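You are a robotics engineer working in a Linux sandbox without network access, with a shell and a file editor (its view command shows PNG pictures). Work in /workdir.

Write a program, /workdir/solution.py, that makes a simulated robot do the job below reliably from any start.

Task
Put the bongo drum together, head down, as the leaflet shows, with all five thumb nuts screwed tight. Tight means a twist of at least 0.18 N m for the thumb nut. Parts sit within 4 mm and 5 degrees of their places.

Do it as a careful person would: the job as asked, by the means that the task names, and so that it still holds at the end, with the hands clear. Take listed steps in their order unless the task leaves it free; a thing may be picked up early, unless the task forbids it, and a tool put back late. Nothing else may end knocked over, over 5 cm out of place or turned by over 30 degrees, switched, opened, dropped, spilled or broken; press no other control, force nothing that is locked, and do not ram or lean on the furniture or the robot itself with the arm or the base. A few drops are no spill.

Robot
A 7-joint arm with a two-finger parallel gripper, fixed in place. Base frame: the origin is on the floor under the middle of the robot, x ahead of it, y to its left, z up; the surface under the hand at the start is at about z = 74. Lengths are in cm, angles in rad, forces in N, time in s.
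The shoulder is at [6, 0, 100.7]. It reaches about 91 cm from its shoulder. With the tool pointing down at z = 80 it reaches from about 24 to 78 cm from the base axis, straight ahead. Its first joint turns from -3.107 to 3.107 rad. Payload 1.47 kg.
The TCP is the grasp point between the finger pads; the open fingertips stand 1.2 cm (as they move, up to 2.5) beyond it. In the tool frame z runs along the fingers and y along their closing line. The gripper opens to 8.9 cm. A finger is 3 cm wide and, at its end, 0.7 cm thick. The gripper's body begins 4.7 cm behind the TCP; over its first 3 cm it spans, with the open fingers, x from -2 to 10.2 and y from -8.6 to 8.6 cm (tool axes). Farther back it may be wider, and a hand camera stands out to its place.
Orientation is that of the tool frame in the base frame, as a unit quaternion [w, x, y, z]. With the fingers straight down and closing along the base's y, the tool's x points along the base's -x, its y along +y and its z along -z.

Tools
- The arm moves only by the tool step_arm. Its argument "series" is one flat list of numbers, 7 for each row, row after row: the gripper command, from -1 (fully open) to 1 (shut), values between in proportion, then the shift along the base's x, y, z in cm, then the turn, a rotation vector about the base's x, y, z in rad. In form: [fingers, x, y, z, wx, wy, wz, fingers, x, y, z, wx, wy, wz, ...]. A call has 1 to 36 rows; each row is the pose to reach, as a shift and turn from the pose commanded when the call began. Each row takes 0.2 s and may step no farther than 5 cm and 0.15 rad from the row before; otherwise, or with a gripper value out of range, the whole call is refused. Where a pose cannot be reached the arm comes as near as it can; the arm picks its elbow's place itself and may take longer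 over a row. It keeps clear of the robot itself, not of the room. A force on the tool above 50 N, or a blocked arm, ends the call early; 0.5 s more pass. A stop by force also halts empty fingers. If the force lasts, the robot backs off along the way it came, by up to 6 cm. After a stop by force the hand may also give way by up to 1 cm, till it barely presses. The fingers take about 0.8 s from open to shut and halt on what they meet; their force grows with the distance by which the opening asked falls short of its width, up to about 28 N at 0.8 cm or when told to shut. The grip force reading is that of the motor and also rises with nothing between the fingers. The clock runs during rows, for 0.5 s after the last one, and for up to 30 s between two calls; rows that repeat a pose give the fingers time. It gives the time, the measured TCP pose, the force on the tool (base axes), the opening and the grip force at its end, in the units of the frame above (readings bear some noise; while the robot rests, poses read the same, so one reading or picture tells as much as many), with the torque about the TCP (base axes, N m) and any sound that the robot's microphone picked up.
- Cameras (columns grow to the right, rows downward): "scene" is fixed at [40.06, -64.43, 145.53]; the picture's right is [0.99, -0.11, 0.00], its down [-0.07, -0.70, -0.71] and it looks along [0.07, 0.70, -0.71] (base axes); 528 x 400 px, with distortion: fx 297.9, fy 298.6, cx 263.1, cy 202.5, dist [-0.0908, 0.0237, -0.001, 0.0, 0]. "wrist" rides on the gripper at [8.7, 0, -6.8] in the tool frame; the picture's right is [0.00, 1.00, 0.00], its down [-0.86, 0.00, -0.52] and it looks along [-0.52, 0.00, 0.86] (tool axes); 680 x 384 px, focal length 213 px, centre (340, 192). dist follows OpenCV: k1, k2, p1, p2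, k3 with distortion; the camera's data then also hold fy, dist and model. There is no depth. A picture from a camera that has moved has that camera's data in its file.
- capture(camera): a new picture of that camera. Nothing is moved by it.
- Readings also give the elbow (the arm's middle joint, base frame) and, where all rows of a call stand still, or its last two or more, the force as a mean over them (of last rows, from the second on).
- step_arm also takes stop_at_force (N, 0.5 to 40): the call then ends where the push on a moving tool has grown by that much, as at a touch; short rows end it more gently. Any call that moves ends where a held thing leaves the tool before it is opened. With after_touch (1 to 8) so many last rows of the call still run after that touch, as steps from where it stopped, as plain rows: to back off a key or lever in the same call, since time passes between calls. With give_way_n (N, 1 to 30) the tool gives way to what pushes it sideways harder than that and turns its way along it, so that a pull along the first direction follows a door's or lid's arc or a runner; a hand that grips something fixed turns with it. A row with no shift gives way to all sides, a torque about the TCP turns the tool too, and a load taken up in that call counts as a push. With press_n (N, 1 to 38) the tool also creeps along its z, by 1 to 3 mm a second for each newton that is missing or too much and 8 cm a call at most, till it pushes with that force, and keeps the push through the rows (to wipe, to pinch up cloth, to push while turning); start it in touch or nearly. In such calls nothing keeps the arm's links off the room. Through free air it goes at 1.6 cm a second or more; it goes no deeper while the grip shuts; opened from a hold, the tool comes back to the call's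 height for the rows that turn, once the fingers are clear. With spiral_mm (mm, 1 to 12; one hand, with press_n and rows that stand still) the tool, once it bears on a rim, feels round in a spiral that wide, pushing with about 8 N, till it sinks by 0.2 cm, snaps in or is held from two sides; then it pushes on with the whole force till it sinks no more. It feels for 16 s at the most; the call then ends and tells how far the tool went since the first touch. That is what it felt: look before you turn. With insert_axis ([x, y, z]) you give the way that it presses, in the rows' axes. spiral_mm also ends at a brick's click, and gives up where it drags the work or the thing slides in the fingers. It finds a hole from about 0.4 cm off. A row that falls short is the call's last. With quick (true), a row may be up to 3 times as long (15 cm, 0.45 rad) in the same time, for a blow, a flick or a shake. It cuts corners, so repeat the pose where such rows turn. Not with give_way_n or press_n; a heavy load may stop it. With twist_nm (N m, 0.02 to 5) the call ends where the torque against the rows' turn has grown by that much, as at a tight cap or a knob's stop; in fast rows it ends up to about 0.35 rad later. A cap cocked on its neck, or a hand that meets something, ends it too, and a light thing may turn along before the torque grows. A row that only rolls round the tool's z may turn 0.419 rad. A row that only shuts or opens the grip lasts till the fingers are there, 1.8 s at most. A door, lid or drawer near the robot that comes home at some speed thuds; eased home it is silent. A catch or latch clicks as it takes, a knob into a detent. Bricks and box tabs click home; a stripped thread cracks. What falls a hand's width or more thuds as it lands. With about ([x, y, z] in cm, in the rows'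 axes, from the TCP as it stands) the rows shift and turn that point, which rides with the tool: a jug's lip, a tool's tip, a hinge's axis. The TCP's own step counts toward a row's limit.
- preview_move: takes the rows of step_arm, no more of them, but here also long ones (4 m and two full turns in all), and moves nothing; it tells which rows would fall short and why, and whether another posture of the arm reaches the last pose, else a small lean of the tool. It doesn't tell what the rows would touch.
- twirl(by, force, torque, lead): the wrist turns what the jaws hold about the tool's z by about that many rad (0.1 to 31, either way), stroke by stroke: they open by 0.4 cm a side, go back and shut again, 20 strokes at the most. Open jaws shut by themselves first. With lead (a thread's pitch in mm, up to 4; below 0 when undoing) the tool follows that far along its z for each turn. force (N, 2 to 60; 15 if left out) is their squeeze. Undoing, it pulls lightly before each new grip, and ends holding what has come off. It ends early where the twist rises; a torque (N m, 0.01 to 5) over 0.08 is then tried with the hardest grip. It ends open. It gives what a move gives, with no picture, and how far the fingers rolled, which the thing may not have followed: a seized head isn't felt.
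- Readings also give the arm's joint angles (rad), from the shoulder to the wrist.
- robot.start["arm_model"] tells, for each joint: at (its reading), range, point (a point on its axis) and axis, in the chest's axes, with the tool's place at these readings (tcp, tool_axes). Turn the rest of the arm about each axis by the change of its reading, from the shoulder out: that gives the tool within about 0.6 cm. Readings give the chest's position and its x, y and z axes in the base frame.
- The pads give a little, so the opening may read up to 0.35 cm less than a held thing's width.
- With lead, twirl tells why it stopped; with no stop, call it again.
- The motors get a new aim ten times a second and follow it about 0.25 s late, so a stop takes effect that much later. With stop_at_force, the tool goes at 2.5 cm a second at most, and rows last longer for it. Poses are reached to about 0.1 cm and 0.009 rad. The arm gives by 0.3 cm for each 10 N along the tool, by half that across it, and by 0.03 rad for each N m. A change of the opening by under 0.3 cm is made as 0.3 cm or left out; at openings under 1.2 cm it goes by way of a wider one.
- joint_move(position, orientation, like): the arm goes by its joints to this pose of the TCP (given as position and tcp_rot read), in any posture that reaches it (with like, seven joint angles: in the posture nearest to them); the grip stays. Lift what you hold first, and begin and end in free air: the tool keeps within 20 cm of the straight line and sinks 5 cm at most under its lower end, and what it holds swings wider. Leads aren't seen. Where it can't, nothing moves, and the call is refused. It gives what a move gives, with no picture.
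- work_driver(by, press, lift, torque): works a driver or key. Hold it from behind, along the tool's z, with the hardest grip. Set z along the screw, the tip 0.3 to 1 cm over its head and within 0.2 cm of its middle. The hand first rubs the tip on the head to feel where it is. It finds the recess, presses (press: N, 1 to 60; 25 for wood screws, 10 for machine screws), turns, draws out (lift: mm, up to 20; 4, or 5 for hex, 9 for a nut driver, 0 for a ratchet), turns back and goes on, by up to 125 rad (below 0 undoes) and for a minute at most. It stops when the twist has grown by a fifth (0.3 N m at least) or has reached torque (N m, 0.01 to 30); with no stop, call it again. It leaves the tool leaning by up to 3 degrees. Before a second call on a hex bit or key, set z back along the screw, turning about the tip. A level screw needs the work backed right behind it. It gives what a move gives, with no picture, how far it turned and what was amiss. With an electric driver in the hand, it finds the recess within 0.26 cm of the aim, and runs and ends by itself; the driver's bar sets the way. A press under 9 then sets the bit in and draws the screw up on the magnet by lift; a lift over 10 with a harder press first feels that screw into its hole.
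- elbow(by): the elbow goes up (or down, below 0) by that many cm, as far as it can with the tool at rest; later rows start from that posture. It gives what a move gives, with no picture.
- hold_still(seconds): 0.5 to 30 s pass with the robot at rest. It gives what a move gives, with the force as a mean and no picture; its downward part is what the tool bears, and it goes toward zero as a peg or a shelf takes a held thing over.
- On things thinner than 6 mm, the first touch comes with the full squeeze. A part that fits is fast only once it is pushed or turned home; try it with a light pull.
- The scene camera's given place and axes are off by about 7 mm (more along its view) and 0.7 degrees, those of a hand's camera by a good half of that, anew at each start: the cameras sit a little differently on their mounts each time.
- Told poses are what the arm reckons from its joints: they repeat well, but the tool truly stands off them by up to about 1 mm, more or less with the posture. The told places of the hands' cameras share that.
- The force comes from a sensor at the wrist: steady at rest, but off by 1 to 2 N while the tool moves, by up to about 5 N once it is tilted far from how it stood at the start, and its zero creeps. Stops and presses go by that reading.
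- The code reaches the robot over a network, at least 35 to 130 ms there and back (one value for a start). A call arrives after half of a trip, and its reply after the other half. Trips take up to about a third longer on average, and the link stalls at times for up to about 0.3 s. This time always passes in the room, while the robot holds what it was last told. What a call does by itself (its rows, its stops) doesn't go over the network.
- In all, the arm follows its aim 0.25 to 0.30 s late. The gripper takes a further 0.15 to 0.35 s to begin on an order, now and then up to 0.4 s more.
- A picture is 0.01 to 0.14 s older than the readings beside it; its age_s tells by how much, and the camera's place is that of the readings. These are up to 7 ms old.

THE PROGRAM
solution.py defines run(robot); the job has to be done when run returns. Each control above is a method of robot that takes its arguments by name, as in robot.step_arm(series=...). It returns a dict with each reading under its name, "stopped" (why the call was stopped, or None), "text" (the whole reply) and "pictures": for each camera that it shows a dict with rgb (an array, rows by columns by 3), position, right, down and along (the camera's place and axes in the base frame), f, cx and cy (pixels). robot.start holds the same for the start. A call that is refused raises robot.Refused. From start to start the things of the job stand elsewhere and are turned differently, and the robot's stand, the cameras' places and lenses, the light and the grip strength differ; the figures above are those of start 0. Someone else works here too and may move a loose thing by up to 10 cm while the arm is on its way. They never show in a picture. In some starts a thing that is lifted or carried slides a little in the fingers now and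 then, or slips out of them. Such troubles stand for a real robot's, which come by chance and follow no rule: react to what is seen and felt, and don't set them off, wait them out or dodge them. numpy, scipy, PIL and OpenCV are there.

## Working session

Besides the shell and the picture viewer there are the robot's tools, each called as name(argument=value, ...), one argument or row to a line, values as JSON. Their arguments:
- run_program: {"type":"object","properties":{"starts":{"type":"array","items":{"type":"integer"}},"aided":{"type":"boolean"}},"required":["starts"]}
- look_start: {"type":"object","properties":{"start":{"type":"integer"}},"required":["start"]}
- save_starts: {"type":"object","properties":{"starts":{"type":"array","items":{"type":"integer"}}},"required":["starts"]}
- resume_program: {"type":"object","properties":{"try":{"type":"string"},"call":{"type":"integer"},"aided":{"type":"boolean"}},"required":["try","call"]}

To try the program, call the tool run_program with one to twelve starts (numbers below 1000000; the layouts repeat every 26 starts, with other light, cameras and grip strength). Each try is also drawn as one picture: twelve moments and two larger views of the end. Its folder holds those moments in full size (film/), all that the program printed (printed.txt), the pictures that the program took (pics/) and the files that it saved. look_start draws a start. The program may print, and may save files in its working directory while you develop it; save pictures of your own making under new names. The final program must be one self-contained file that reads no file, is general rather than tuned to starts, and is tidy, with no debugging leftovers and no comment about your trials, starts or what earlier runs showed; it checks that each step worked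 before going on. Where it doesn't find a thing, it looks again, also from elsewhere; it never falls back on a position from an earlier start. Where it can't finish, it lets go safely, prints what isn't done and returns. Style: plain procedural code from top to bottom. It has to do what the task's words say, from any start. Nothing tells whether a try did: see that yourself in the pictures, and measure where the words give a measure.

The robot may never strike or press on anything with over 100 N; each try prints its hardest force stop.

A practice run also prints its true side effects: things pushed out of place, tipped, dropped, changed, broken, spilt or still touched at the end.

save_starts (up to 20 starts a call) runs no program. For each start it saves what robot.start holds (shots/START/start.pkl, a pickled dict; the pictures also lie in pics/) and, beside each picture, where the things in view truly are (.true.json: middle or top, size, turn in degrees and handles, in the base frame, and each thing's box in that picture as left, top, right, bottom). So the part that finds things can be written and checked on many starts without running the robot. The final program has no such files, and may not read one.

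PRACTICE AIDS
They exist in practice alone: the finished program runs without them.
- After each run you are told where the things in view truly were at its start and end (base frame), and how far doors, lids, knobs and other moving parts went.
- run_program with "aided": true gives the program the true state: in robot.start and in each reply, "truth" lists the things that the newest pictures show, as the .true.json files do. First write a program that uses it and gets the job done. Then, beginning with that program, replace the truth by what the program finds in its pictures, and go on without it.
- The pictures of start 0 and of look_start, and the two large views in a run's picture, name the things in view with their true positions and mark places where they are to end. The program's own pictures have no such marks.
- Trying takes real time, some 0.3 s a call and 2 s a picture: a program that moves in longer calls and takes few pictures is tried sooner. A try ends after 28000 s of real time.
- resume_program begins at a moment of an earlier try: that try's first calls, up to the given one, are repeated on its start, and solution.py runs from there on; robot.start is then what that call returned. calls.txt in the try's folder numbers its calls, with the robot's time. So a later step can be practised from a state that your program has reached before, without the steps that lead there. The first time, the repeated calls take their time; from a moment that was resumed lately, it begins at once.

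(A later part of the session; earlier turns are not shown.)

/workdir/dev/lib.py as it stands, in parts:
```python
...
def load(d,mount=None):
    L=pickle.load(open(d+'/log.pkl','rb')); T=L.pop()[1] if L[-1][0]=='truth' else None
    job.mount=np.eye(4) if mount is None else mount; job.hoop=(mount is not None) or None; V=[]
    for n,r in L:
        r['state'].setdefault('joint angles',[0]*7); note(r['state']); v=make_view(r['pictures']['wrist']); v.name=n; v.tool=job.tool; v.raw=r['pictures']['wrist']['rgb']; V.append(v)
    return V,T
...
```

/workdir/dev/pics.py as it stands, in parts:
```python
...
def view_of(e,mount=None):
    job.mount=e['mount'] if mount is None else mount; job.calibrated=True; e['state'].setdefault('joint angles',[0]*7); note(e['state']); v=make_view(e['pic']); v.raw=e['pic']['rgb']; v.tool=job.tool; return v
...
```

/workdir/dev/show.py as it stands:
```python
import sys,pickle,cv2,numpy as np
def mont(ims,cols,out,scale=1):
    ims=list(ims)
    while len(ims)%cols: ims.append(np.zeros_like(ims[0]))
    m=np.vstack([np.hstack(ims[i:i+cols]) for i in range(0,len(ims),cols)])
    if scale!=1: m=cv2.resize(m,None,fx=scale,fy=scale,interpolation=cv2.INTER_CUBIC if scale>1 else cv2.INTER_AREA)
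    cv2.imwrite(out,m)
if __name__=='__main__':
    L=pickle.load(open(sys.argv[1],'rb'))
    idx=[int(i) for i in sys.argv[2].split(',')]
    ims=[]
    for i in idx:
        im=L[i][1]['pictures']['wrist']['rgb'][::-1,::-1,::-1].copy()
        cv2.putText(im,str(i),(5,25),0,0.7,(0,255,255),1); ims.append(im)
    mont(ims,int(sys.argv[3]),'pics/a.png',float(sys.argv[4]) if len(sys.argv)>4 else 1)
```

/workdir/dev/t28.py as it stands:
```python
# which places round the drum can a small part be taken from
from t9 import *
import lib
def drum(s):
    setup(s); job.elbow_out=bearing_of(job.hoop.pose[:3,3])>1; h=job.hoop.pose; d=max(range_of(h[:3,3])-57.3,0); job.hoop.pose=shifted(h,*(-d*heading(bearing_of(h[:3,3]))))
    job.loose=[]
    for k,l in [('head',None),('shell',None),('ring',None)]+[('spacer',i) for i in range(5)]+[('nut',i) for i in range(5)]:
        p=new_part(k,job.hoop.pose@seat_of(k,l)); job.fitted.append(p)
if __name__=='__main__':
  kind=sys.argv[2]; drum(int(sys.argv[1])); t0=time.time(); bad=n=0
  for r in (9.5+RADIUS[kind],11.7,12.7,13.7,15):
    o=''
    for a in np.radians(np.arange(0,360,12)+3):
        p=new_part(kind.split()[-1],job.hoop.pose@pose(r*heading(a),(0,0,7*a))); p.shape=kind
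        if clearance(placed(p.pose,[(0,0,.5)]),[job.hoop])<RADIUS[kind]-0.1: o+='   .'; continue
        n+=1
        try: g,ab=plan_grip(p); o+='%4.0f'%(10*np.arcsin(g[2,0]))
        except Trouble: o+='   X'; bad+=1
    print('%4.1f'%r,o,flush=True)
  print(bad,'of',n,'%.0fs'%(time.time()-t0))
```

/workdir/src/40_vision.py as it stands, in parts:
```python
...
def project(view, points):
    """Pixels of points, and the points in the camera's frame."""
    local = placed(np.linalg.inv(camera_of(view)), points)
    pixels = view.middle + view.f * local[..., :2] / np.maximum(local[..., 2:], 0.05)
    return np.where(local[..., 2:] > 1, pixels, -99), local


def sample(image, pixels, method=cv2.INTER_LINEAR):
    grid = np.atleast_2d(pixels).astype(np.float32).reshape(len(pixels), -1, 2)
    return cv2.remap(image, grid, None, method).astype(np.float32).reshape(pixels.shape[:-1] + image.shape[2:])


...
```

```bash
cd /workdir && cat mk.sh && cat dev/hook.py && cat dev/x4.py && cat dev/t9.py && cat dev/t30.py && cat dev/lib.py && cat dev/lg
```

```text
#!/bin/bash
# mk.sh -> dev build; mk.sh final -> final build; mk.sh extra.py -> dev build with a _main
cd /workdir
if [ "$1" = final ]; then cat src/*.py > solution.py; else cat src/*.py dev/hook.py $1 > solution.py; fi
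python -m py_compile solution.py && rm -rf __pycache__


# ================= DEV HOOK (not part of the final program)
import pickle,traceback,time,sys
np.set_printoptions(suppress=True,linewidth=220,precision=2)
_f=open('out.txt','w'); _LOG=[]; _n=[0]; _last=[None]; _depth=[0]; _truth=[]
def _p(*a): print(*a,file=_f,flush=True)
def _v(M): return np.r_[M[:3,3],np.degrees(turn_between(np.eye(4),M))]
def _where():
    return '>'.join(f.name for f in traceback.extract_stack() if f.filename==traceback.extract_stack()[-1].filename and not f.name.startswith('_') and f.name not in('run','<module>','call','run_rows','attempt','<lambda>'))[-30:]
class _R:
    def __init__(s,r): _last[0]=r.start; s.r=r; s.start=r.start; s.Refused=r.Refused
    def __getattr__(s,name):
        def call(**k):
            _n[0]+=1
            try: r=getattr(s.r,name)(**k)
            except s.r.Refused as e: _p(_n[0],name,'REFUSED',e,np.round(k.get('like',[]),2)); raise
            if name=='capture':
                _LOG.append(dict(n=_n[0],where=_where(),pic=dict(r['pictures'][k['camera']],rgb=cv2.imencode('.jpg',r['pictures'][k['camera']]['rgb'],[cv2.IMWRITE_JPEG_QUALITY,98,cv2.IMWRITE_JPEG_SAMPLING_FACTOR,cv2.IMWRITE_JPEG_SAMPLING_FACTOR_444])[1]),state={a:b for a,b in _last[0].items() if a not in('pictures','truth')},truth=r.get('truth'),mount=job.mount,
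                     parts=[(p.kind,p.pose) for p in (everything() if job.hoop else [])],held=(job.held.kind,job.hold) if job.held else None,fits=[],fitted=[(p.kind,p.lug,p.seat) for p in job.fitted]))
                _p(_n[0],'PIC',len(_LOG)-1,_where())
            elif name!='preview_move':
                _last[0]=r
                known={'stopped','t','position','tcp_rot','wrist_force','ft_torque','gripper_width','grip_force','joint angles','elbow','chest position','chest axes','pictures','text','truth','mean force',"joints allow a turn about the tool's z of"}
                _p(_n[0],name[:5],_where()[-26:],{a:b for a,b in k.items() if a not in('series','position','orientation','like')} or '','t',r['t'],r['position'],'F',r['wrist_force'],'T',r['ft_torque'],'w',r['gripper_width'],'q',np.round(r['joint angles'],2).tolist(),*(('like',np.round(k['like'],2).tolist()) if 'like' in k and np.abs(np.subtract(k['like'],r['joint angles'])).max()>0.3 else ()),(r['stopped'] or '').replace("the force on the tool changed by as much as was asked; the commanded pose now lies on the row's line, as far along as the tool got",'TOUCH')[:200 if name=='twirl' else 140],*(('TEXT',r['text'][-400:]) if k.get('spiral_mm') else ()),{a:b for a,b in r.items() if a not in known and not a.startswith('stopped')} or '')
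            return r
        return call
def _logged(f,wide):
    def _g(parts,views,*a,**k):
        P=[parts] if wide else parts; old=[p.pose for p in P]; _depth[0]+=1
        try: out=f(parts,views,*a,**k)
        finally: _depth[0]-=1
        if _depth[0]: return out
        for p,o in list(zip(P,old))[:4 if k.get('calibrate') else 1]:
            _p('      fit'+'W'*wide,p.kind,'' if p.lug is None else f'@{p.lug}',len(views),'at',p.pose[:3,3],'tilt',np.degrees(p.pose[:2,2]).round(1),'d',(p.pose-o)[:3,3],np.degrees(turn_between(o,p.pose)).round(1),'agree',np.round(agreement(p.edges,p.pose,views),2),
               *(('hold',(np.linalg.inv(job.tool)@p.pose)[:3,3]) if p is job.held else ()))
            if _LOG: _LOG[-1]['fits'].append((p.kind,p.pose,p.edges.astype(np.float32)))
        if k.get('calibrate'): _p('      mount',_v(job.mount),[p.kind[0:2] for p in P])
        return out
    return _g
fit=_logged(fit,False); fit_widely=_logged(fit_widely,True)
_tt=time.time()
_Tinit=Trouble.__init__
def _ti(s,*a): _Tinit(s,*a); _p('TROUBLE',*a,_where()); print('at call',_n[0],end=' ')
Trouble.__init__=_ti
def _save(tag):
    S={k:v for k,v in job.__dict__.items() if k not in('robot','reply')}
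    for p in (everything() if job.hoop else [])+[p for p in (job.held,job.dropped) if p]: p.__dict__.pop('seen',None)
    pickle.dump(S,open(f'state{_n[0]}.pkl','wb')); _p('=====',tag,'after call',_n[0],'real',int(time.time()-_tt))
for _name in('fit_big_part','fit_spacer','fit_nut','tighten','recover'):
    def _w(f,name):
        def _g(*a): _save((name,)+a); return f(*a)
        return _g
    globals()[_name]=_w(globals()[_name],_name)
_run=run
def run(robot):
    try: (globals().get('_main') or _run)(_R(robot))
    except Exception: print(traceback.format_exc()[-700:])
    finally:
        pickle.dump(_LOG,open('log.pkl','wb'))
def _resume(robot,path,call):
    begin(robot); S=pickle.loads(path); S.pop('tool'); job.__dict__.update(S); _n[0]=call
def _tumble(kind,twice=False):
    f='fake '+kind
    for D in (GRIPS,SOLIDS,RADIUS,EDGES,SURE): D[f]=D[kind]
    LEANS[f]=LEANS['upturned nut']
    p=next_loose(kind); p.shape=f; take(p); roll_over(p); spot=p.pose[:3,3]
    q=[o for o in job.loose if np.linalg.norm(o.pose[:3,3]-spot)<5]
    print('tumbled',kind,[(o.shape,round(o.score,2)) for o in q])
    if twice and q and 'standing' in q[0].shape:
        p=q[0]; p.pose=p.pose@spun(np.pi); p.edges=edges_at(spun(np.pi),p.edges); take(p); roll_over(p); spot=p.pose[:3,3]
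        q=[o for o in job.loose if np.linalg.norm(o.pose[:3,3]-spot)<5]; print('twice',[(o.shape,round(o.score,2)) for o in q])
    return spot
def _main(robot):
    begin(robot); survey(); spots=[]
    for kind,twice in (('spacer',0),('nut',1),('nut',0),('spacer',0)):
        try:
            keep=[p for p in job.loose if any(np.linalg.norm(p.pose[:3,3]-s)<3 for k,s in spots)]
            for p in keep: p.shape=p.shape if p.shape!=p.kind else 'upturned nut' if p.kind=='nut' else p.shape
            spots.append((kind,_tumble(kind,twice)))
        except Trouble as e:
            print('T',e); recover()
    _p('SPOTS',spots); _save('tumbled')
    job.loose=[p for p in job.loose if not any(np.linalg.norm(p.pose[:3,3]-s)<4 for k,s in spots)]
    renew_loose(bench_views(46)); print('swept',[p.shape for p in job.loose if any(np.linalg.norm(p.pose[:3,3]-s)<4 for k,s in spots)])
    for kind,s in spots:
        try:
            renew_loose(views_round(s,4))
            for i in range(5):
                q=[o for o in job.loose if o.kind==kind and np.linalg.norm(o.pose[:3,3]-s)<4]
                if not q: print('lost',kind); break
                p=q[0]; take(p); print(p.shape,end=', ')
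                if p.shape==kind: set_down(); break
                roll_over(p); s=p.pose[:3,3]
        except Trouble as e:
            print('T',e); recover()
    withdraw()
# the whole job on a kinematic mock of the robot, with true places and no vision
from lib import *
from lay import things
import lib,os
def setup(s):
    job.robot=SimpleNamespace(start=pickle.load(open(f'shots/{s}/start.pkl','rb'))); P=[]
    for kind in NAME:
        for t in things(s):
            if t['name']==NAME[kind]:
                a=np.radians(t['yaw']+90); off={'hoop':.85,'ring':1.03}.get(kind,0)
                P.append(new_part(kind,pose((*(t['centre'][:2]-off*heading(a)[:2]),BENCH),(0,0,a))))
    job.hoop=P[0]; job.loose=P[1:]; job.fitted=[]
    job.area=ConvexHull(np.vstack([footprint(p.kind,p.pose) for p in P]+[SHOULDER])[:,:2]).equations
    job.places=[(p.kind,p.pose) for p in job.loose]; job.doubtful=job.hoop.pose[:3,3]
class Mock:
    class Refused(Exception): pass
    def __init__(s,start): s.start=start; s.q=np.array(start['joint angles']); s.T=arm_at(s.q)[0]; s.w=8.9; s.n=0; s.nj=0; s.notes=[]; s.target=None
    def reply(s,**k):
        x,y,z,w=Rotation.from_matrix(s.T[:3,:3]).as_quat(); s.n+=1
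        return {'position':s.T[:3,3].tolist(),'tcp_rot':[w,x,y,z],'joint angles':s.q,'gripper_width':s.w,'stopped':None,**k}
    def step_arm(s,series,**k):
        r=np.reshape(series,(-1,7)); T=s.T.copy(); T[:3,3]+=r[-1,1:4]; T[:3,:3]=pose(turn=r[-1,4:])[:3,:3]@T[:3,:3]
        w=8.9*(1-r[-1,0])/2; s.w=w if w>0.01 else (job.held.width if job.held else GRIPS[s.target][2])
        if job.held and k.get('stop_at_force') and job.held is not job.hoop:
            f=BENCH+({**SEAT,'nut':THREAD_TOP}[job.held.kind] if np.linalg.norm((T@job.hold-job.hoop.pose)[:2,3])<11 else 0)
            T[2,3]+=max(f-(T@job.hold)[2,3],0)
        if np.linalg.norm((T-s.T)[:2,3])>6 and job.held is not job.hoop and T[2,3]>85 and abs((T-s.T)[2,3])<5: s.notes.append('STEP r%.0f b%.0f>r%.0f b%.0f'%(range_of(s.T[:3,3]),np.degrees(bearing_of(s.T[:3,3])),range_of(T[:3,3]),np.degrees(bearing_of(T[:3,3]))))
        sw=(arm_at(s.q)[1][3]-SHOULDER)@heading(bearing_of(s.T[:3,3])-np.pi/2)/min((84-range_of(s.T[:3,3]))/36,1); q=solve_arm(T,sw)
        if q is None: s.notes.append('unreach r%.0f z%.0f'%(range_of(T[:3,3]),T[2,3]))
        else:
            s.q=q
            if mast_gap(q)<10.5: s.notes.append('mast %.1f'%mast_gap(q))
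        s.T=T; return s.reply()
    def joint_move(s,position,orientation,like):
        if not is_direct(s.q,np.array(like)): s.notes.append('indirect r%.0f b%.0f>r%.0f b%.0f'%(range_of(s.T[:3,3]),np.degrees(bearing_of(s.T[:3,3])),range_of(position),np.degrees(bearing_of(position))))
        w,x,y,z=orientation; s.T=pose(position,Rotation.from_quat([x,y,z,w]).as_rotvec()); s.q=np.array(like); s.nj+=1; return s.reply()
    def twirl(s,**k): s.w=3.9; return s.reply(stopped='torque',**{'fingers rolled':0.1})
if __name__=='__main__':
  G=lib.__dict__; pg=plan_grip
  def plan_grip2(p):
      g,a=pg(p); job.robot.target=p.kind; lean=np.arcsin(g[2,0]); hand=np.vstack([block_points(b,.5) for b in hand_blocks(GRIPS[p.kind][4])+list(CAMERA_BODY)])
      gap=clearance(placed(g,hand),everything(but=p))
      if abs(lean)>.15 or gap<1: job.robot.notes.append(f'{p.kind[:2]}:r{range_of(p.pose[:3,3]):.0f},l{lean:.1f},g{gap:.1f}')
      return g,a
  def md():
      return views_round(job.hoop.pose[:3,3],3)
  G.update(look=lambda:None,confirm=lambda p:None,check_hold=lambda:None,fit_drum=lambda *a,**k:1,agreement=lambda *a:(1,100),review=lambda *a:None,measure_drum=md,renew_loose=lambda v:None,plan_grip=plan_grip2)
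  for s in map(int,sys.argv[1:]):
    t0=time.time(); setup(s); R=Mock(job.robot.start); h0=job.hoop.pose
    def sv():
        sweep(46, range(-100, 101, 25), 1); sweep(54, range(90, -61, -25), -1); setup(s); job.robot=R
        if bearing_of(job.hoop.pose[:3,3])>1: swing_elbow_out(); sweep(54,(120,100),-1)
        views_round(job.hoop.pose[:3,3],4)
        if 'B' in os.environ: bench_views(46); bench_views(58); bench_views(34)
    G['survey']=sv; run(R)
    print(s,'calls',R.n,'joint',R.nj,'pull %.1f'%np.linalg.norm((job.hoop.pose-h0)[:3,3]),' '.join(R.notes),'%.0fs'%(time.time()-t0),flush=True)
# mock: parts upturned or on edge at their places; count how they get rolled
from t9 import *
import lib
G=lib.__dict__
def run_one(s):
    setup(s); R=Mock(job.robot.start); P=job.loose; H=job.hoop; begin(R); job.hoop=H; job.loose=[p for p in P if p.kind in SMALL]
    for k in('head','shell','ring'): job.fitted.append(new_part(k,H.pose@seat_of(k)))
    rise(CRUISE)
    if bearing_of(H.pose[:3,3])>1: swing_elbow_out()
    rng=np.random.default_rng(s); o=[]
    G.update(look=lambda:None,confirm=lambda p:None,check_hold=lambda:None,renew_loose=lambda v:None)
    for p in list(job.loose):
        p.shape=rng.choice(['upturned nut','upturned nut','standing nut']) if p.kind=='nut' else 'standing spacer'; old=p.pose=p.pose@spun(rng.uniform(0,7)); R.target=p.kind; t=time.time()
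        try:
            take(p); l1=np.arcsin(job.tool[2,0]); sd=set_down
            def sd2():
                global l2; l2=-np.arcsin(job.hold[0,2]*-1); sd()
            G['set_down']=sd2; roll_over(p); G['set_down']=sd
            o.append('%s r%.0f %.1f>%.1f r%.0f'%(p.shape[:2]+p.kind[0],range_of(old[:3,3]),l1,l2,range_of(p.pose[:3,3]))+(' %.0fs'%(time.time()-t))*(time.time()-t>5))
        except Trouble as e: o.append('%s r%.0f FAIL %s'%(p.shape,range_of(old[:3,3]),e)); job.held=None; G['set_down']=lib.__dict__.get('sd0',set_down)
        job.loose=[q for q in job.loose if q is not p]+[p]; p.shape=p.kind; p.pose=old
    print(s,' | '.join(o),R.notes[1:],flush=True)
for s in map(int,sys.argv[1:]): run_one(s)
import glob,pickle,sys,time
sys.path.insert(0,'/workdir/dev')
exec(''.join(open(f).read() for f in sorted(glob.glob('/workdir/src/*.py'))))
from show import mont
job.held=None; job.hoop=True; job.elbow_out=False
np.set_printoptions(suppress=True,linewidth=200,precision=3)
RUNS=['runs/009_start%d'%s for s in (24,5,7,8,13,19)]+['runs/007_start0','runs/007_start4']
NAME={'hoop':'drum hoop','head':'drum head','shell':'drum shell','ring':'bottom ring','spacer':'lug spacer','nut':'thumb nut'}
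def load(d,mount=None):
    L=pickle.load(open(d+'/log.pkl','rb')); T=L.pop()[1] if L[-1][0]=='truth' else None
    job.mount=np.eye(4) if mount is None else mount; job.hoop=(mount is not None) or None; V=[]
    for n,r in L:
        r['state'].setdefault('joint angles',[0]*7); note(r['state']); v=make_view(r['pictures']['wrist']); v.name=n; v.tool=job.tool; v.raw=r['pictures']['wrist']['rgb']; V.append(v)
    return V,T
def draw(v,parts,scale=3,box=None,mask=False):
    im=cv2.resize(v.raw[:,:,::-1],None,fx=scale,fy=scale,interpolation=cv2.INTER_CUBIC); im=(255*(im/255.)**0.75).astype(np.uint8)
    allp=[]
    for p in parts:
        px=outline(v,p.edges,p.pose)[1]; allp.append(px)
        for u in px: cv2.circle(im,tuple(((u+0.5)*scale-0.5).round().astype(int)),1 if scale>2 else 0,(0,255,0),-1)
    if mask:
        m=cv2.resize(v.open,None,fx=scale,fy=scale); im[(m>0.2)&(m<0.8)]=(0,0,255)
    if box:
        allp=np.vstack(allp); c=(allp.min(0)+allp.max(0))/2*scale if len(allp) else np.array([340,192])*scale
        im=cv2.getRectSubPix(im,box,(float(round(c[0])),float(round(c[1]))))
    return im[::-1,::-1].copy()
#!/bin/bash
# lg RUN FROM TO : compact log between calls
awk -v a=$2 -v b=$3 '/^[0-9]+ /{n=$1} n>=a&&n<=b' /workdir/runs/$1/out.txt | sed -E 's/ T \[[^]]*\]//; s/step_ //; s/ +/ /g; s/\[ /[/g; s/ \]/]/g; s/\{.stop_at_force.: ([0-9.]*)\}/<\1N>/; s/; the commanded pose is now the measured one//' | cut -c1-${4:-210}
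```

```bash
cd /workdir && ls runs | tail -30 && ls dev && nproc
```

```text
013_start1
013_start11
013_start13
013_start15
013_start16
013_start19
013_start4
013_start7
013_start8
013_start9
014_start8
015_start6
016_start0
016_start11
016_start12
016_start15
016_start17
016_start19
016_start24
016_start25
016_start4
016_start6
016_start7
016_start8
017_start1
017_start10
017_start16
017_start18
017_start2
017_start21
C.pkl
D.pkl
OUT.pkl
aim.py
base.py
c6.npy
cal.py
cal6.py
close.py
drops.py
gather.py
geo.py
hand.py
held.py
hook.py
lay.py
lg
lib.py
meas.py
meas2.py
pics.py
q.py
rz.py
show.py
slide.py
t1.py
t10.py
t11.py
t12.py
t13.py
t14.py
t15.py
t16.py
t17.py
t18.py
t19.py
t2.py
t20.py
t21.py
t22.py
t23.py
t24.py
t25.py
t26.py
t27.py
t28.py
t29.py
t3.py
t30.py
t4.py
t5.py
t6.py
t7.py
t8.py
t9.py
tr.py
x1.py
x2.py
x3.py
x4.py
2
```

```bash
cd /workdir && grep -n "TROUBLE\|REFUSED" runs/017_start18/out.txt | cut -c1-260 | head -20; echo; grep -n "TROUBLE\|REFUSED" runs/017_start2/out.txt | cut -c1-220 | head; cat dev/t22.py; python dev/t22.py
```

```text
261:84 joint_move REFUSED it found no way there; nothing moved [-0.37  0.49  1.04  1.74  0.09  1.52  0.96]
264:TROUBLE the hand didn't get to its place roll_over>set_down>travel
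273:TROUBLE the hand didn't get to its place er>set_down>carry>cross>travel

693:TROUBLE something lies where the spacer was to be put down roll_over>set_down
1191:TROUBLE the fingers missed the spacer take>close_on
1501:TROUBLE the nut isn't where it was take>close_on>confirm
from lib import *
from lay import things
for s in range(26):
    T=things(s); o=[]
    for k in NAME:
        L=[t for t in T if t['name']==NAME[k]]
        o.append(k[:2]+' '+' '.join('%.0f/%.0f'%(range_of(t['centre']),np.degrees(bearing_of(t['centre']))) for t in L))
    print(s,' | '.join(o))
0 ho 51/37 | he 41/73 | sh 60/64 | ri 63/15 | sp 35/13 34/48 29/32 44/55 49/-5 | nu 36/56 57/-7 49/5 34/23 41/5
1 ho 44/52 | he 51/83 | sh 78/73 | ri 61/21 | sp 40/8 37/3 45/2 49/13 58/-3 | nu 40/19 56/-13 62/42 62/2 53/4
2 ho 59/73 | he 44/104 | sh 71/103 | ri 76/52 | sp 59/44 43/65 67/30 43/55 64/40 | nu 48/58 58/51 68/37 47/50 51/42
3 ho 52/82 | he 45/115 | sh 69/111 | ri 58/54 | sp 47/36 32/63 44/41 65/36 | nu 34/45 40/54 75/55 31/85 72/45
4 ho 44/-15 | he 27/34 | sh 51/23 | ri 55/-40 | sp 31/-34 17/-6 63/-67 33/-59 47/-55 | nu 29/-53 29/-10 41/-47 50/-61 21/-26
5 ho 54/71 | he 38/108 | sh 61/104 | ri 69/50 | sp 38/51 52/42 44/47 79/35 68/30 | nu 33/87 65/32 33/58 62/27 60/35
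6 ho 41/-6 | he 35/47 | sh 61/24 | ri 55/-39 | sp 24/-42 20/-9 48/-55 49/-69 44/-50 | nu 49/-62 37/-45 59/-60 65/-69 43/-57
7 ho 46/90 | he 46/130 | sh 63/114 | ri 58/64 | sp 43/51 60/34 48/36 61/49 47/43 | nu 63/90 36/65 32/101 64/39 37/53
8 ho 62/85 | he 54/118 | sh 73/110 | ri 72/60 | sp 41/106 57/69 53/51 57/40 65/45 | nu 47/70 78/46 49/55 60/53 41/88
9 ho 56/71 | he 47/100 | sh 72/101 | ri 80/45 | sp 47/46 40/51 70/59 61/53 67/39 | nu 51/49 72/70 44/57 65/59 76/33
10 ho 52/77 | he 38/112 | sh 58/102 | ri 66/54 | sp 69/38 40/58 56/39 50/52 61/29 | nu 31/77 75/34 50/41 53/34 79/44
11 ho 54/33 | he 46/68 | sh 64/55 | ri 69/13 | sp 44/17 58/5 54/12 39/31 40/23 | nu 83/4 70/35 65/-2 64/-11 47/9
12 ho 56/84 | he 52/121 | sh 73/113 | ri 70/65 | sp 50/66 51/55 63/48 65/38 61/54 | nu 56/43 55/61 39/85 69/49 55/50
13 ho 57/84 | he 49/108 | sh 68/104 | ri 72/61 | sp 75/39 72/44 42/87 53/57 85/54 | nu 51/66 58/55 72/75 64/51 65/46
14 ho 49/74 | he 37/118 | sh 58/104 | ri 67/53 | sp 30/71 51/44 79/43 48/39 59/41 | nu 67/81 66/76 72/30 47/49 56/35
15 ho 38/-7 | he 32/43 | sh 51/28 | ri 52/-34 | sp 19/-33 48/-57 21/9 45/-50 50/-70 | nu 53/4 25/-30 39/-48 29/-39 57/-58
16 ho 56/44 | he 54/73 | sh 75/67 | ri 79/12 | sp 53/-2 45/20 34/43 41/13 63/4 | nu 36/73 40/25 51/26 51/18 73/-5
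17 ho 39/-21 | he 26/30 | sh 48/11 | ri 67/-50 | sp 47/-59 55/-65 52/-44 24/-40 48/-68 | nu 67/-67 25/-27 56/-23 41/-61 52/-69
18 ho 52/68 | he 37/100 | sh 57/98 | ri 71/50 | sp 59/33 52/45 65/37 49/38 83/43 | nu 34/67 29/77 44/43 68/24 73/31
19 ho 62/30 | he 44/65 | sh 63/56 | ri 82/5 | sp 45/34 44/45 40/37 66/-4 71/-13 | nu 51/13 55/9 68/15 44/11 48/21
20 ho 49/84 | he 44/118 | sh 71/110 | ri 66/57 | sp 50/49 75/73 53/40 47/62 67/37 | nu 66/83 73/40 57/68 48/55 63/33
21 ho 41/-10 | he 37/34 | sh 63/24 | ri 56/-37 | sp 46/-52 42/-49 21/8 23/-16 65/-60 | nu 56/-63 42/-58 35/-40 62/-67 58/-55
22 ho 52/77 | he 41/104 | sh 64/105 | ri 73/55 | sp 73/73 73/37 59/38 50/49 52/44 | nu 38/68 62/35 55/52 64/43 40/59
23 ho 55/81 | he 44/114 | sh 66/111 | ri 71/58 | sp 42/58 67/43 59/38 51/60 54/40 | nu 39/95 56/48 34/85 36/75 61/42
24 ho 54/92 | he 44/130 | sh 65/116 | ri 62/62 | sp 26/104 38/93 41/49 34/62 62/38 | nu 54/37 39/77 43/57 50/44 69/40
25 ho 39/-21 | he 29/24 | sh 48/12 | ri 67/-51 | sp 22/-22 40/-64 63/-69 54/-63 70/-69 | nu 45/-39 41/-51 51/-68 26/-46 58/-67
```

```bash
cd /workdir && dev/lg 017_start18 70 92 260 | grep -v "^ fit"; echo; dev/lg 017_start2 140 156 260 | grep -v "^ fit"
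```

```text
70 PIC 24 roll_over>views_round>look
71 joint ws_round>cross>move_joints t 137.0 [44.55, 30.0, 96.01] F [0.4, -0.5, -0.2] w 3.16 q [-0.67, 0.45, 1.5, 1.96, -0.48, 1.19, -0.88] 
72 PIC 25 roll_over>views_round>look
73 joint ws_round>cross>move_joints t 139.6 [44.51, 30.0, 96.02] F [0.2, 0.6, -0.2] w 3.16 q [-0.67, 0.47, 1.51, 1.96, -0.5, 1.2, -2.44] 
74 PIC 26 roll_over>views_round>look
75 take>close_on>set_fingers t 156.4 [44.53, 29.94, 96.04] F [0.1, 0.0, -0.1] w 4.35 q [-0.66, 0.47, 1.51, 1.96, -0.5, 1.2, -2.43] 
76 joint close_on>cross>move_joints t 158.4 [39.45, 30.69, 96.12] F [0.3, 1.2, 0.2] w 4.35 q [0.13, 1.1, 1.08, 0.94, -0.26, 2.3, -2.34] 
77 take>close_on>travel>move <8N> t 165.3 [39.45, 30.7, 80.86] F [0.4, 1.6, 0.3] w 4.35 q [0.1, 1.27, 0.99, 1.1, -0.4, 2.04, -2.45] 
78 PIC 27 take>close_on>confirm>look
79 take>close_on>move t 166.5 [39.4, 30.75, 79.84] F [0.8, 1.2, 0.1] w 4.35 q [0.11, 1.28, 0.98, 1.1, -0.4, 2.02, -2.45] 
80 ke>close_on>feel_down>move <4.0N> t 168.5 [39.48, 30.71, 76.86] F [0.6, 1.2, 0.1] w 4.35 q [0.11, 1.32, 0.96, 1.1, -0.43, 1.97, -2.48] 
81 take>close_on>set_fingers t 170.4 [39.48, 30.72, 76.88] F [0.5, 1.3, 0.4] w 2.75 q [0.11, 1.32, 0.96, 1.1, -0.43, 1.97, -2.48] 
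82 take>move t 171.8 [39.48, 30.75, 80.92] F [0.4, 1.1, -0.5] w 2.75 q [0.1, 1.26, 0.98, 1.11, -0.39, 2.03, -2.45] 
83 >set_down>carry>go_up>move t 173.9 [39.49, 30.75, 96.75] F [0.2, 1.2, -0.6] w 2.75 q [0.14, 1.08, 1.05, 0.93, -0.23, 2.31, -2.36] 
84 joint_move REFUSED it found no way there; nothing moved [-0.37 0.49 1.04 1.74 0.09 1.52 0.96]
85 wn>carry>cross>travel>move t 177.1 [39.95, 30.16, 96.39] F [0.5, 0.8, -0.6] w 2.75 q [0.18, 1.85, 2.6, 1.28, -1.41, 2.72, -3.06] {'out of reach, approached as far as the arm can': 'row 12 (row 12: joint 7 at its end (1 is at the shoulder); short by 0.1 cm a
86 _over>set_down>travel>move <5N> t 177.9 [39.92, 30.18, 96.42] F [0.6, 0.8, -0.7] w 2.75 q [0.18, 1.85, 2.59, 1.28, -1.41, 2.72, -3.06] {'out of reach, approached as far as the arm can': 'row 1 (row 1: joint 7 at its end (1 is at the shoulder); short by 1.4 
TROUBLE the hand didn't get to its place roll_over>set_down>travel
===== ('recover',) after call 86 real 203
87 >set_down>carry>go_up>move t 179.0 [39.89, 30.2, 97.4] F [0.1, 1.0, -0.7] w 2.75 q [0.18, 1.83, 2.6, 1.26, -1.4, 2.72, -3.05] 
88 wn>carry>cross>travel>move t 179.9 [39.9, 30.2, 97.39] F [0.2, 0.8, -0.7] w 2.75 q [0.18, 1.83, 2.6, 1.26, -1.4, 2.72, -3.05] {'out of reach, approached as far as the arm can': 'row 1 (row 1: joint 7 at its end (1 is at the shoulder); short by 0.1 cm and 0.
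89 wn>carry>cross>travel>move t 180.7 [39.9, 30.19, 97.39] F [0.3, 0.8, -0.8] w 2.75 q [0.18, 1.83, 2.6, 1.26, -1.4, 2.72, -3.05] {'out of reach, approached as far as the arm can': 'row 1 (row 1: joint 7 at its end (1 is at the shoulder); short by 0.1 cm and 0
90 wn>carry>cross>travel>move t 181.6 [39.9, 30.2, 97.39] F [0.2, 0.7, -0.7] w 2.75 q [0.18, 1.83, 2.6, 1.26, -1.4, 2.72, -3.05] {'out of reach, approached as far as the arm can': 'row 1 (row 1: joint 7 at its end (1 is at the shoulder); short by 0.1 cm and 0.
91 wn>carry>cross>travel>move t 182.3 [39.9, 30.19, 97.39] F [0.1, 0.9, -0.7] w 2.75 q [0.18, 1.83, 2.6, 1.26, -1.4, 2.72, -3.05] {'out of reach, approached as far as the arm can': 'row 1 (row 1: joint 7 at its end (1 is at the shoulder); short by 0.1 cm and 0
92 wn>carry>cross>travel>move t 183.2 [39.9, 30.19, 97.39] F [0.3, 0.9, -0.8] w 2.75 q [0.18, 1.83, 2.6, 1.26, -1.4, 2.72, -3.05] {'out of reach, approached as far as the arm can': 'row 1 (row 1: joint 7 at its end (1 is at the shoulder); short by 0.1 cm and 0

140 joint close_on>cross>move_joints t 299.9 [63.38, 32.05, 95.95] F [0.4, 0.4, -2.1] w 3.87 q [-0.08, 0.38, 0.53, 1.9, 1.33, 0.48, -1.91] 
141 take>close_on>travel>move <8N> t 306.8 [63.35, 32.06, 80.69] F [0.5, 0.0, -1.9] w 3.87 q [-0.07, 0.72, 0.55, 1.83, 1.64, 0.39, -2.43] 
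142 PIC 37 take>close_on>confirm>look
143 take>close_on>move t 307.9 [63.35, 31.97, 79.79] F [0.8, -0.1, -1.7] w 3.87 q [-0.06, 0.74, 0.54, 1.82, 1.61, 0.39, -2.42] 
144 ke>close_on>feel_down>move <4.0N> t 310.1 [63.37, 31.95, 76.68] F [0.9, -0.1, -1.5] w 3.87 q [-0.06, 0.82, 0.53, 1.79, 1.7, 0.39, -2.54] 
145 take>close_on>set_fingers t 311.5 [63.37, 31.95, 76.68] F [1.3, 0.0, -1.5] w 1.95 q [-0.06, 0.82, 0.53, 1.79, 1.7, 0.39, -2.54] 
146 take>move t 312.9 [63.36, 31.94, 80.7] F [0.6, -0.3, -2.2] w 1.95 q [-0.07, 0.72, 0.55, 1.83, 1.64, 0.39, -2.43] 
147 >set_down>carry>go_up>move t 315.0 [63.33, 31.95, 96.44] F [0.9, 0.1, -2.1] w 1.95 q [-0.07, 0.37, 0.52, 1.91, 1.32, 0.49, -1.9] 
148 joint wn>carry>cross>move_joints t 317.5 [56.13, 33.75, 97.34] F [0.3, 0.3, -1.2] w 1.95 q [-0.38, 0.33, 0.99, 1.94, -0.08, 0.62, -0.48] 
149 joint wn>carry>cross>move_joints t 319.2 [49.68, 34.94, 97.28] F [0.0, 0.5, -0.9] w 1.95 q [-0.08, 0.57, 1.02, 1.52, -0.49, 1.41, 0.01] 
150 joint wn>carry>cross>move_joints t 321.1 [43.78, 34.91, 96.2] F [-0.8, 0.4, -0.1] w 1.95 q [0.29, 1.2, 1.52, 0.83, -1.05, 2.37, 0.36] 
151 _over>set_down>travel>move <5N> t 328.1 [45.23, 36.26, 80.89] F [-1.1, 0.3, -0.4] w 1.95 q [0.25, 1.42, 1.43, 0.96, -1.16, 2.13, 0.36] 
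152 er>set_down>feel_down>move <3.0N> t 329.9 [45.22, 36.26, 78.77] F [-0.6, 0.3, -0.3] w 1.89 q [0.24, 1.44, 1.4, 0.99, -1.17, 2.09, 0.36] stopped in row 7: TOUCH 
TROUBLE something lies where the spacer was to be put down roll_over>set_down
===== ('recover',) after call 152 real 368
153 >set_down>carry>go_up>move t 332.0 [43.73, 35.01, 96.26] F [-0.5, 0.6, -0.5] w 1.89 q [0.29, 1.17, 1.46, 0.84, -1.0, 2.34, 0.35] 
154 joint wn>carry>cross>move_joints t 333.7 [49.51, 36.39, 96.25] F [-0.5, 0.8, -0.5] w 1.89 q [0.5, 1.24, 1.56, 0.65, -1.6, 2.4, -0.41] 
155 joint wn>carry>cross>move_joints t 335.1 [55.5, 36.18, 96.19] F [-0.2, 0.8, -1.2] w 1.89 q [0.25, 1.23, 1.6, 1.07, -1.74, 2.21, -0.86] 
156 joint wn>carry>cross>move_joints t 336.8 [61.94, 34.43, 96.12] F [0.1, 1.3, -1.4] w 1.89 q [0.11, 0.72, 0.93, 1.43, -1.21, 1.38, -1.35] 
```

```bash
cd /workdir && cat dev/t25.py dev/t29.py dev/pics.py dev/t26.py; grep -n "PIC\|SPOTS" runs/017_start2/out.txt | cut -c1-400 | sed -n 22,120p | awk '{printf "%s; ", $0} END {print ""}' | sed 's/PIC //g; s/views_round>look/vr/g; s/>look//g' | cut -c1-3000
```

```text
# crops round a spot in the pictures of a run: t25.py run x y from to
from lib import *
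from pics import view_of
ims=[]
for d,x,y,a,b in (('016_start4',27.3,-10.2,381,497),('016_start8',10.6,44.8,490,510),('016_start24',16.7,62.1,477,492)):
    L=pickle.load(open('runs/'+d+'/log.pkl','rb')); row=[]
    for i,e in enumerate(L):
        if not a<=e['n']<=b: continue
        e['pic']['rgb']=cv2.imdecode(e['pic']['rgb'],1); v=view_of(e); px,loc=project(v,np.array([[x,y,74.8]]))
        if sample(v.open,px)[0]>0.9 and np.linalg.norm(loc)<48:
            im=cv2.getRectSubPix(v.raw[:,:,::-1].copy(),(50,50),tuple(map(float,px[0]))); im=cv2.resize(im,None,fx=4,fy=4,interpolation=cv2.INTER_CUBIC)[::-1,::-1].copy()
            cv2.putText(im,'%d d%.0f'%(i,np.linalg.norm(loc)),(3,15),0,0.5,(0,255,255)); row.append(im)
    row=row[:4]+row[4:][-3:]; ims+=row+[row[0]*0]*(7-len(row))
mont(ims,7,'pics/a.png')
from t28 import *
import cProfile
drum(8); p=new_part('nut',job.hoop.pose@pose(10.9*heading(0.3)))
def f():
    try: plan_grip(p)
    except Trouble: pass
cProfile.run('f()',sort='cumtime')
from lib import *
def loadrun(d):
    L=pickle.load(open(d+'/log.pkl','rb'))
    for e in L: e['pic']['rgb']=cv2.imdecode(e['pic']['rgb'],1)
    return L
def view_of(e,mount=None):
    job.mount=e['mount'] if mount is None else mount; job.calibrated=True; e['state'].setdefault('joint angles',[0]*7); note(e['state']); v=make_view(e['pic']); v.raw=e['pic']['rgb']; v.tool=job.tool; return v
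if __name__=='__main__':
    L=loadrun(sys.argv[1]); ims=[]; sc=float(sys.argv[4]); crop=[int(x) for x in sys.argv[5].split(',')] if len(sys.argv)>5 else (0,680,0,384)
    for i in map(int,sys.argv[2].split(',')):
        e=L[i]; v=view_of(e,L[-1]['mount']); im=draw(v,[SimpleNamespace(pose=p,edges=E) for k,p,E in e['fits']],sc,mask=len(sys.argv)>6)[::-1,::-1]
        im=im[int(crop[2]*sc):int(crop[3]*sc),int(crop[0]*sc):int(crop[1]*sc)][::-1,::-1].copy(); cv2.putText(im,str(i),(5,25),0,0.7,(0,255,255),2); ims.append(im)
    mont(ims,int(sys.argv[3]),'pics/a.png')
# stance hypotheses on the dropped nuts
from lib import *
from pics import view_of
def scores(views,x,y,kind='nut'):
    out={}
    for shape,turn in [(kind,0)]+[('upturned nut',0)]*(kind=='nut')+[('standing '+kind,a) for a in np.arange(0,2*np.pi,0.4)]:
        p=SimpleNamespace(pose=pose((x,y,BENCH),(0,0,turn)),edges=EDGES[shape])
        out[shape,round(turn,1)]=(fit_widely(p,views,(0.3,0.3,0,0,0,0.15),tries=8),p)
    return out
def brief(o):
    st=sorted([(v[0],facing(v[1])) for k,v in o.items() if 'stand' in k[0]],reverse=True); back=[s for s in st if abs(wrap(s[1]-st[0][1]))>2]
    return ' '.join('%s %.2f'%(k[0][:4],v[0]) for k,v in o.items() if 'stand' not in k[0])+' stand %.2f @%.0f back %.2f'%(st[0][0],np.degrees(st[0][1]),back[0][0])
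def facing(p): return np.arctan2(p.pose[1,0],p.pose[0,0])
if __name__=='__main__':
  ims=[]
  for d,x,y,idx in (('016_start4',27.3,-10.2,[110,111,112,113,142]),('016_start4',24.7,-9.1,[110,111,112,113,150]),('016_start8',10.6,44.8,[132,133,134,135,138]),('016_start24',16.7,62.1,[120,121,122,123,124])):
    L=pickle.load(open('runs/'+d+'/log.pkl','rb')); V=[]
    for i in idx: L[i]['pic']['rgb']=cv2.imdecode(L[i]['pic']['rgb'],1); V.append(view_of(L[i]))
    t=time.time(); o=scores(V[:4],x,y); print(d,'all4',brief(o),'%.1fs'%(time.time()-t)); best=max(o.values(),key=lambda v:v[0])[1]
    for i,v in zip(idx,V): print('   ',i,brief(scores([v],x,y))); ims.append(draw(v,[best],5,(250,250)))
  mont(ims,5,'pics/a.png')
53:51 21 survey>vr; 81:60 22 take>close_on>confirm; 95:73 23 roll_over>vr; 97:75 24 roll_over>vr; 99:77 25 roll_over>vr; 101:79 26 roll_over>vr; 278:84 27 take>close_on>confirm; 296:101 28 roll_over>vr; 298:103 29 roll_over>vr; 300:105 30 roll_over>vr; 302:107 31 roll_over>vr; 478:111 32 take>close_on>confirm; 498:130 33 roll_over>vr; 500:132 34 roll_over>vr; 502:134 35 roll_over>vr; 504:136 36 roll_over>vr; 681:142 37 take>close_on>confirm; 706:164 38 recover>vr; 708:166 39 recover>vr; 710:168 40 recover>vr; 712:170 41 recover>vr; 715:173 42 >measure_drum>vr; 717:175 43 >measure_drum>vr; 719:177 44 >measure_drum>vr; 842:SPOTS [('spacer', array([24.16, 39.47, 74.  ])), ('nut', array([36.52, 36.22, 74.  ])), ('nut', array([43.75, 34.5 , 74.  ]))]; 847:181 45 bench_views>sweep; 849:183 46 bench_views>sweep; 851:185 47 bench_views>sweep; 853:187 48 bench_views>sweep; 855:189 49 bench_views>sweep; 857:191 50 bench_views>sweep; 859:193 51 bench_views>sweep; 861:195 52 bench_views>sweep; 863:197 53 bench_views>sweep; 866:200 54 bench_views>sweep; 868:202 55 bench_views>sweep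; 870:204 56 bench_views>sweep; 872:206 57 bench_views>sweep; 874:208 58 bench_views>sweep; 876:210 59 bench_views>sweep; 878:212 60 bench_views>sweep; 1037:215 61 vr; 1039:217 62 vr; 1041:219 63 vr; 1043:221 64 vr; 1185:225 65 take>close_on>confirm; 1197:234 66 recover>vr; 1199:236 67 recover>vr; 1201:238 68 recover>vr; 1203:240 69 recover>vr; 1205:242 70 >measure_drum>vr; 1207:244 71 >measure_drum>vr; 1209:246 72 >measure_drum>vr; 1350:248 73 vr; 1352:250 74 vr; 1354:252 75 vr; 1356:254 76 vr; 1498:258 77 take>close_on>confirm; 1507:263 78 recover>vr; 1509:265 79 recover>vr; 1511:267 80 recover>vr; 1513:269 81 recover>vr; 1515:271 82 >measure_drum>vr; 1517:273 83 >measure_drum>vr; 1519:275 84 >measure_drum>vr; 1660:277 85 vr; 1662:279 86 vr; 1664:281 87 vr; 1666:283 88 vr; 
```

```bash
cd /workdir && cat > dev/t31.py <<'E'
# crops of standing parts
from lib import *
from pics import view_of
CASES=[('017_start2',36.4,36.2,[28,29,30,31,73,74,77]),('017_start2',43.9,34.2,[33,34,35,36,85,86,87]),('017_start2',63.7,32.7,[61,62,63,64,65,66,67]),('016_start24',16.7,62.1,[120,121,122,123,124,125,126])]
if __name__=='__main__':
  ims=[]
  for d,x,y,idx in CASES+[('017_start10',44.0,32.8,None)]:
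    L=pickle.load(open('runs/'+d+'/log.pkl','rb')); row=[]
    if idx is None: idx=range(len(L)-1,0,-1)
    for i in idx:
        if i>=len(L): continue
        e=dict(L[i]); e['pic']=dict(e['pic'],rgb=cv2.imdecode(e['pic']['rgb'],1)); v=view_of(e); px,loc=project(v,np.array([[x,y,74.8]]))
        if sample(v.open,px)[0]>0.9 and np.linalg.norm(loc)<48:
            im=cv2.getRectSubPix(v.raw[:,:,::-1].copy(),(50,50),tuple(map(float,px[0]))); im=cv2.resize(im,None,fx=4,fy=4,interpolation=cv2.INTER_CUBIC)[::-1,::-1].copy()
            cv2.putText(im,'%d d%.0f'%(i,np.linalg.norm(loc)),(3,15),0,0.5,(0,255,255)); row.append(im)
    row=row[:7]; ims+=row+[row[0]*0]*(7-len(row))
  mont(ims,7,'pics/a.png')
E
python dev/t31.py
```

```text
Traceback (most recent call last):
  File "/workdir/dev/t31.py", line 16, in <module>
    row=row[:7]; ims+=row+[row[0]*0]*(7-len(row))
                           ~~~^^^
IndexError: list index out of range
```

View /workdir/pics/a.png

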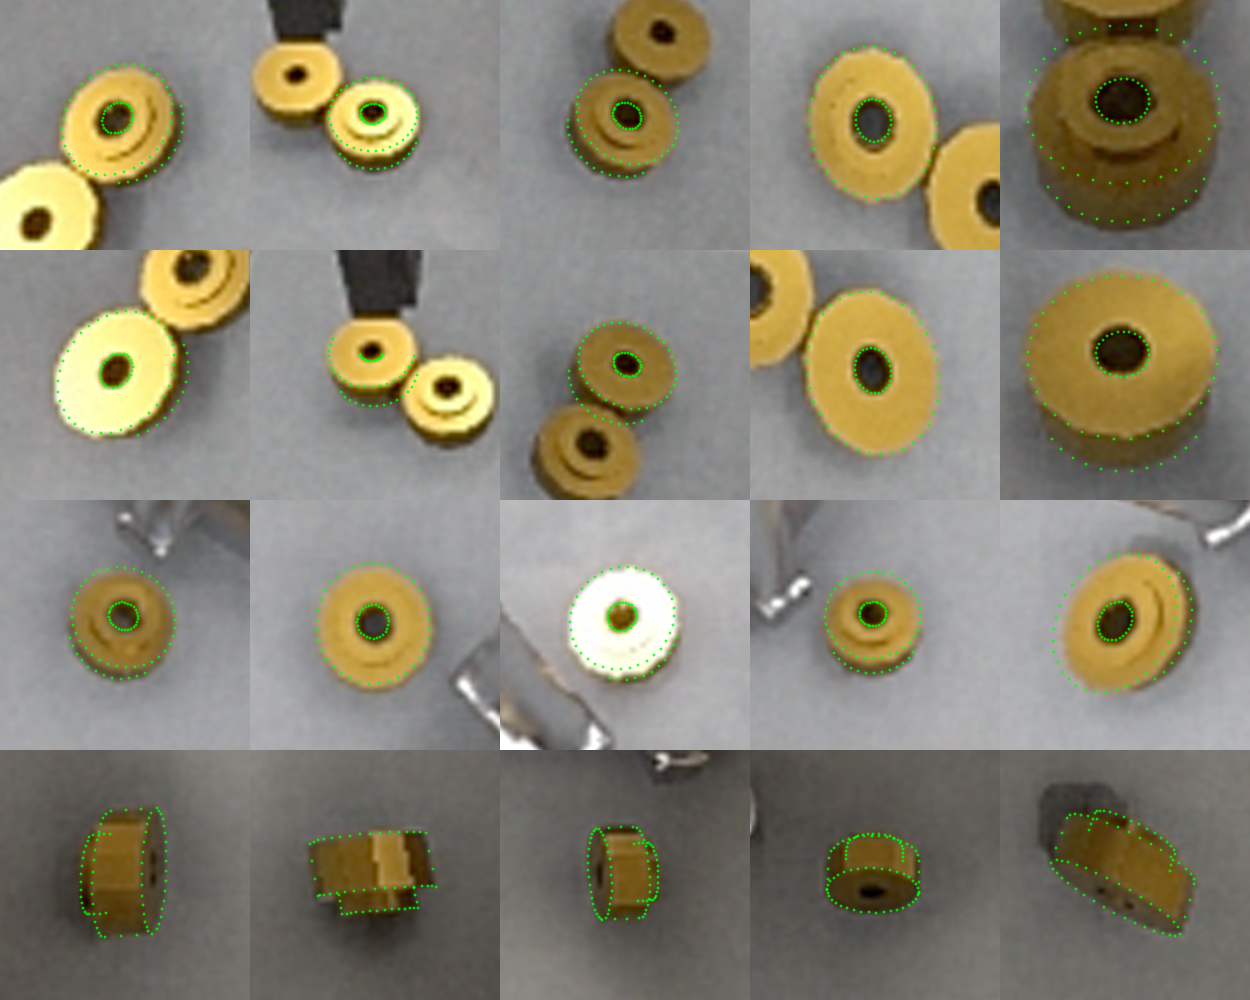

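```bash
cd /workdir && sed -i 's/ims+=row+\[row\[0\]\*0\]\*(7-len(row))/print(d,len(row),len(L)); ims+=row+[np.zeros((200,200,3),np.uint8)]*(7-len(row))/' dev/t31.py && python dev/t31.py; grep -n "SPOTS" runs/017_*/out.txt | cut -c1-300; cat runs/017_start2/printed.txt | head -30
```

```text
017_start2 7 89
017_start2 7 89
017_start2 0 89
016_start24 7 540
017_start10 7 92
runs/017_start10/out.txt:716:SPOTS [('spacer', array([27.11, 34.04, 74.  ])), ('nut', array([37.12, 39.19, 74.  ])), ('nut', array([43.96, 32.77, 74.  ])), ('spacer', array([60.19, 42.14, 74.  ]))]
runs/017_start2/out.txt:842:SPOTS [('spacer', array([24.16, 39.47, 74.  ])), ('nut', array([36.52, 36.22, 74.  ])), ('nut', array([43.75, 34.5 , 74.  ]))]
tumbled spacer [('spacer', np.float64(0.91))]
tumbled nut []
tumbled nut []
at call 152 T something lies where the spacer was to be put down
swept ['spacer', 'nut']
at call 229 T the fingers missed the spacer
at call 258 T the nut isn't where it was
lost nut
```

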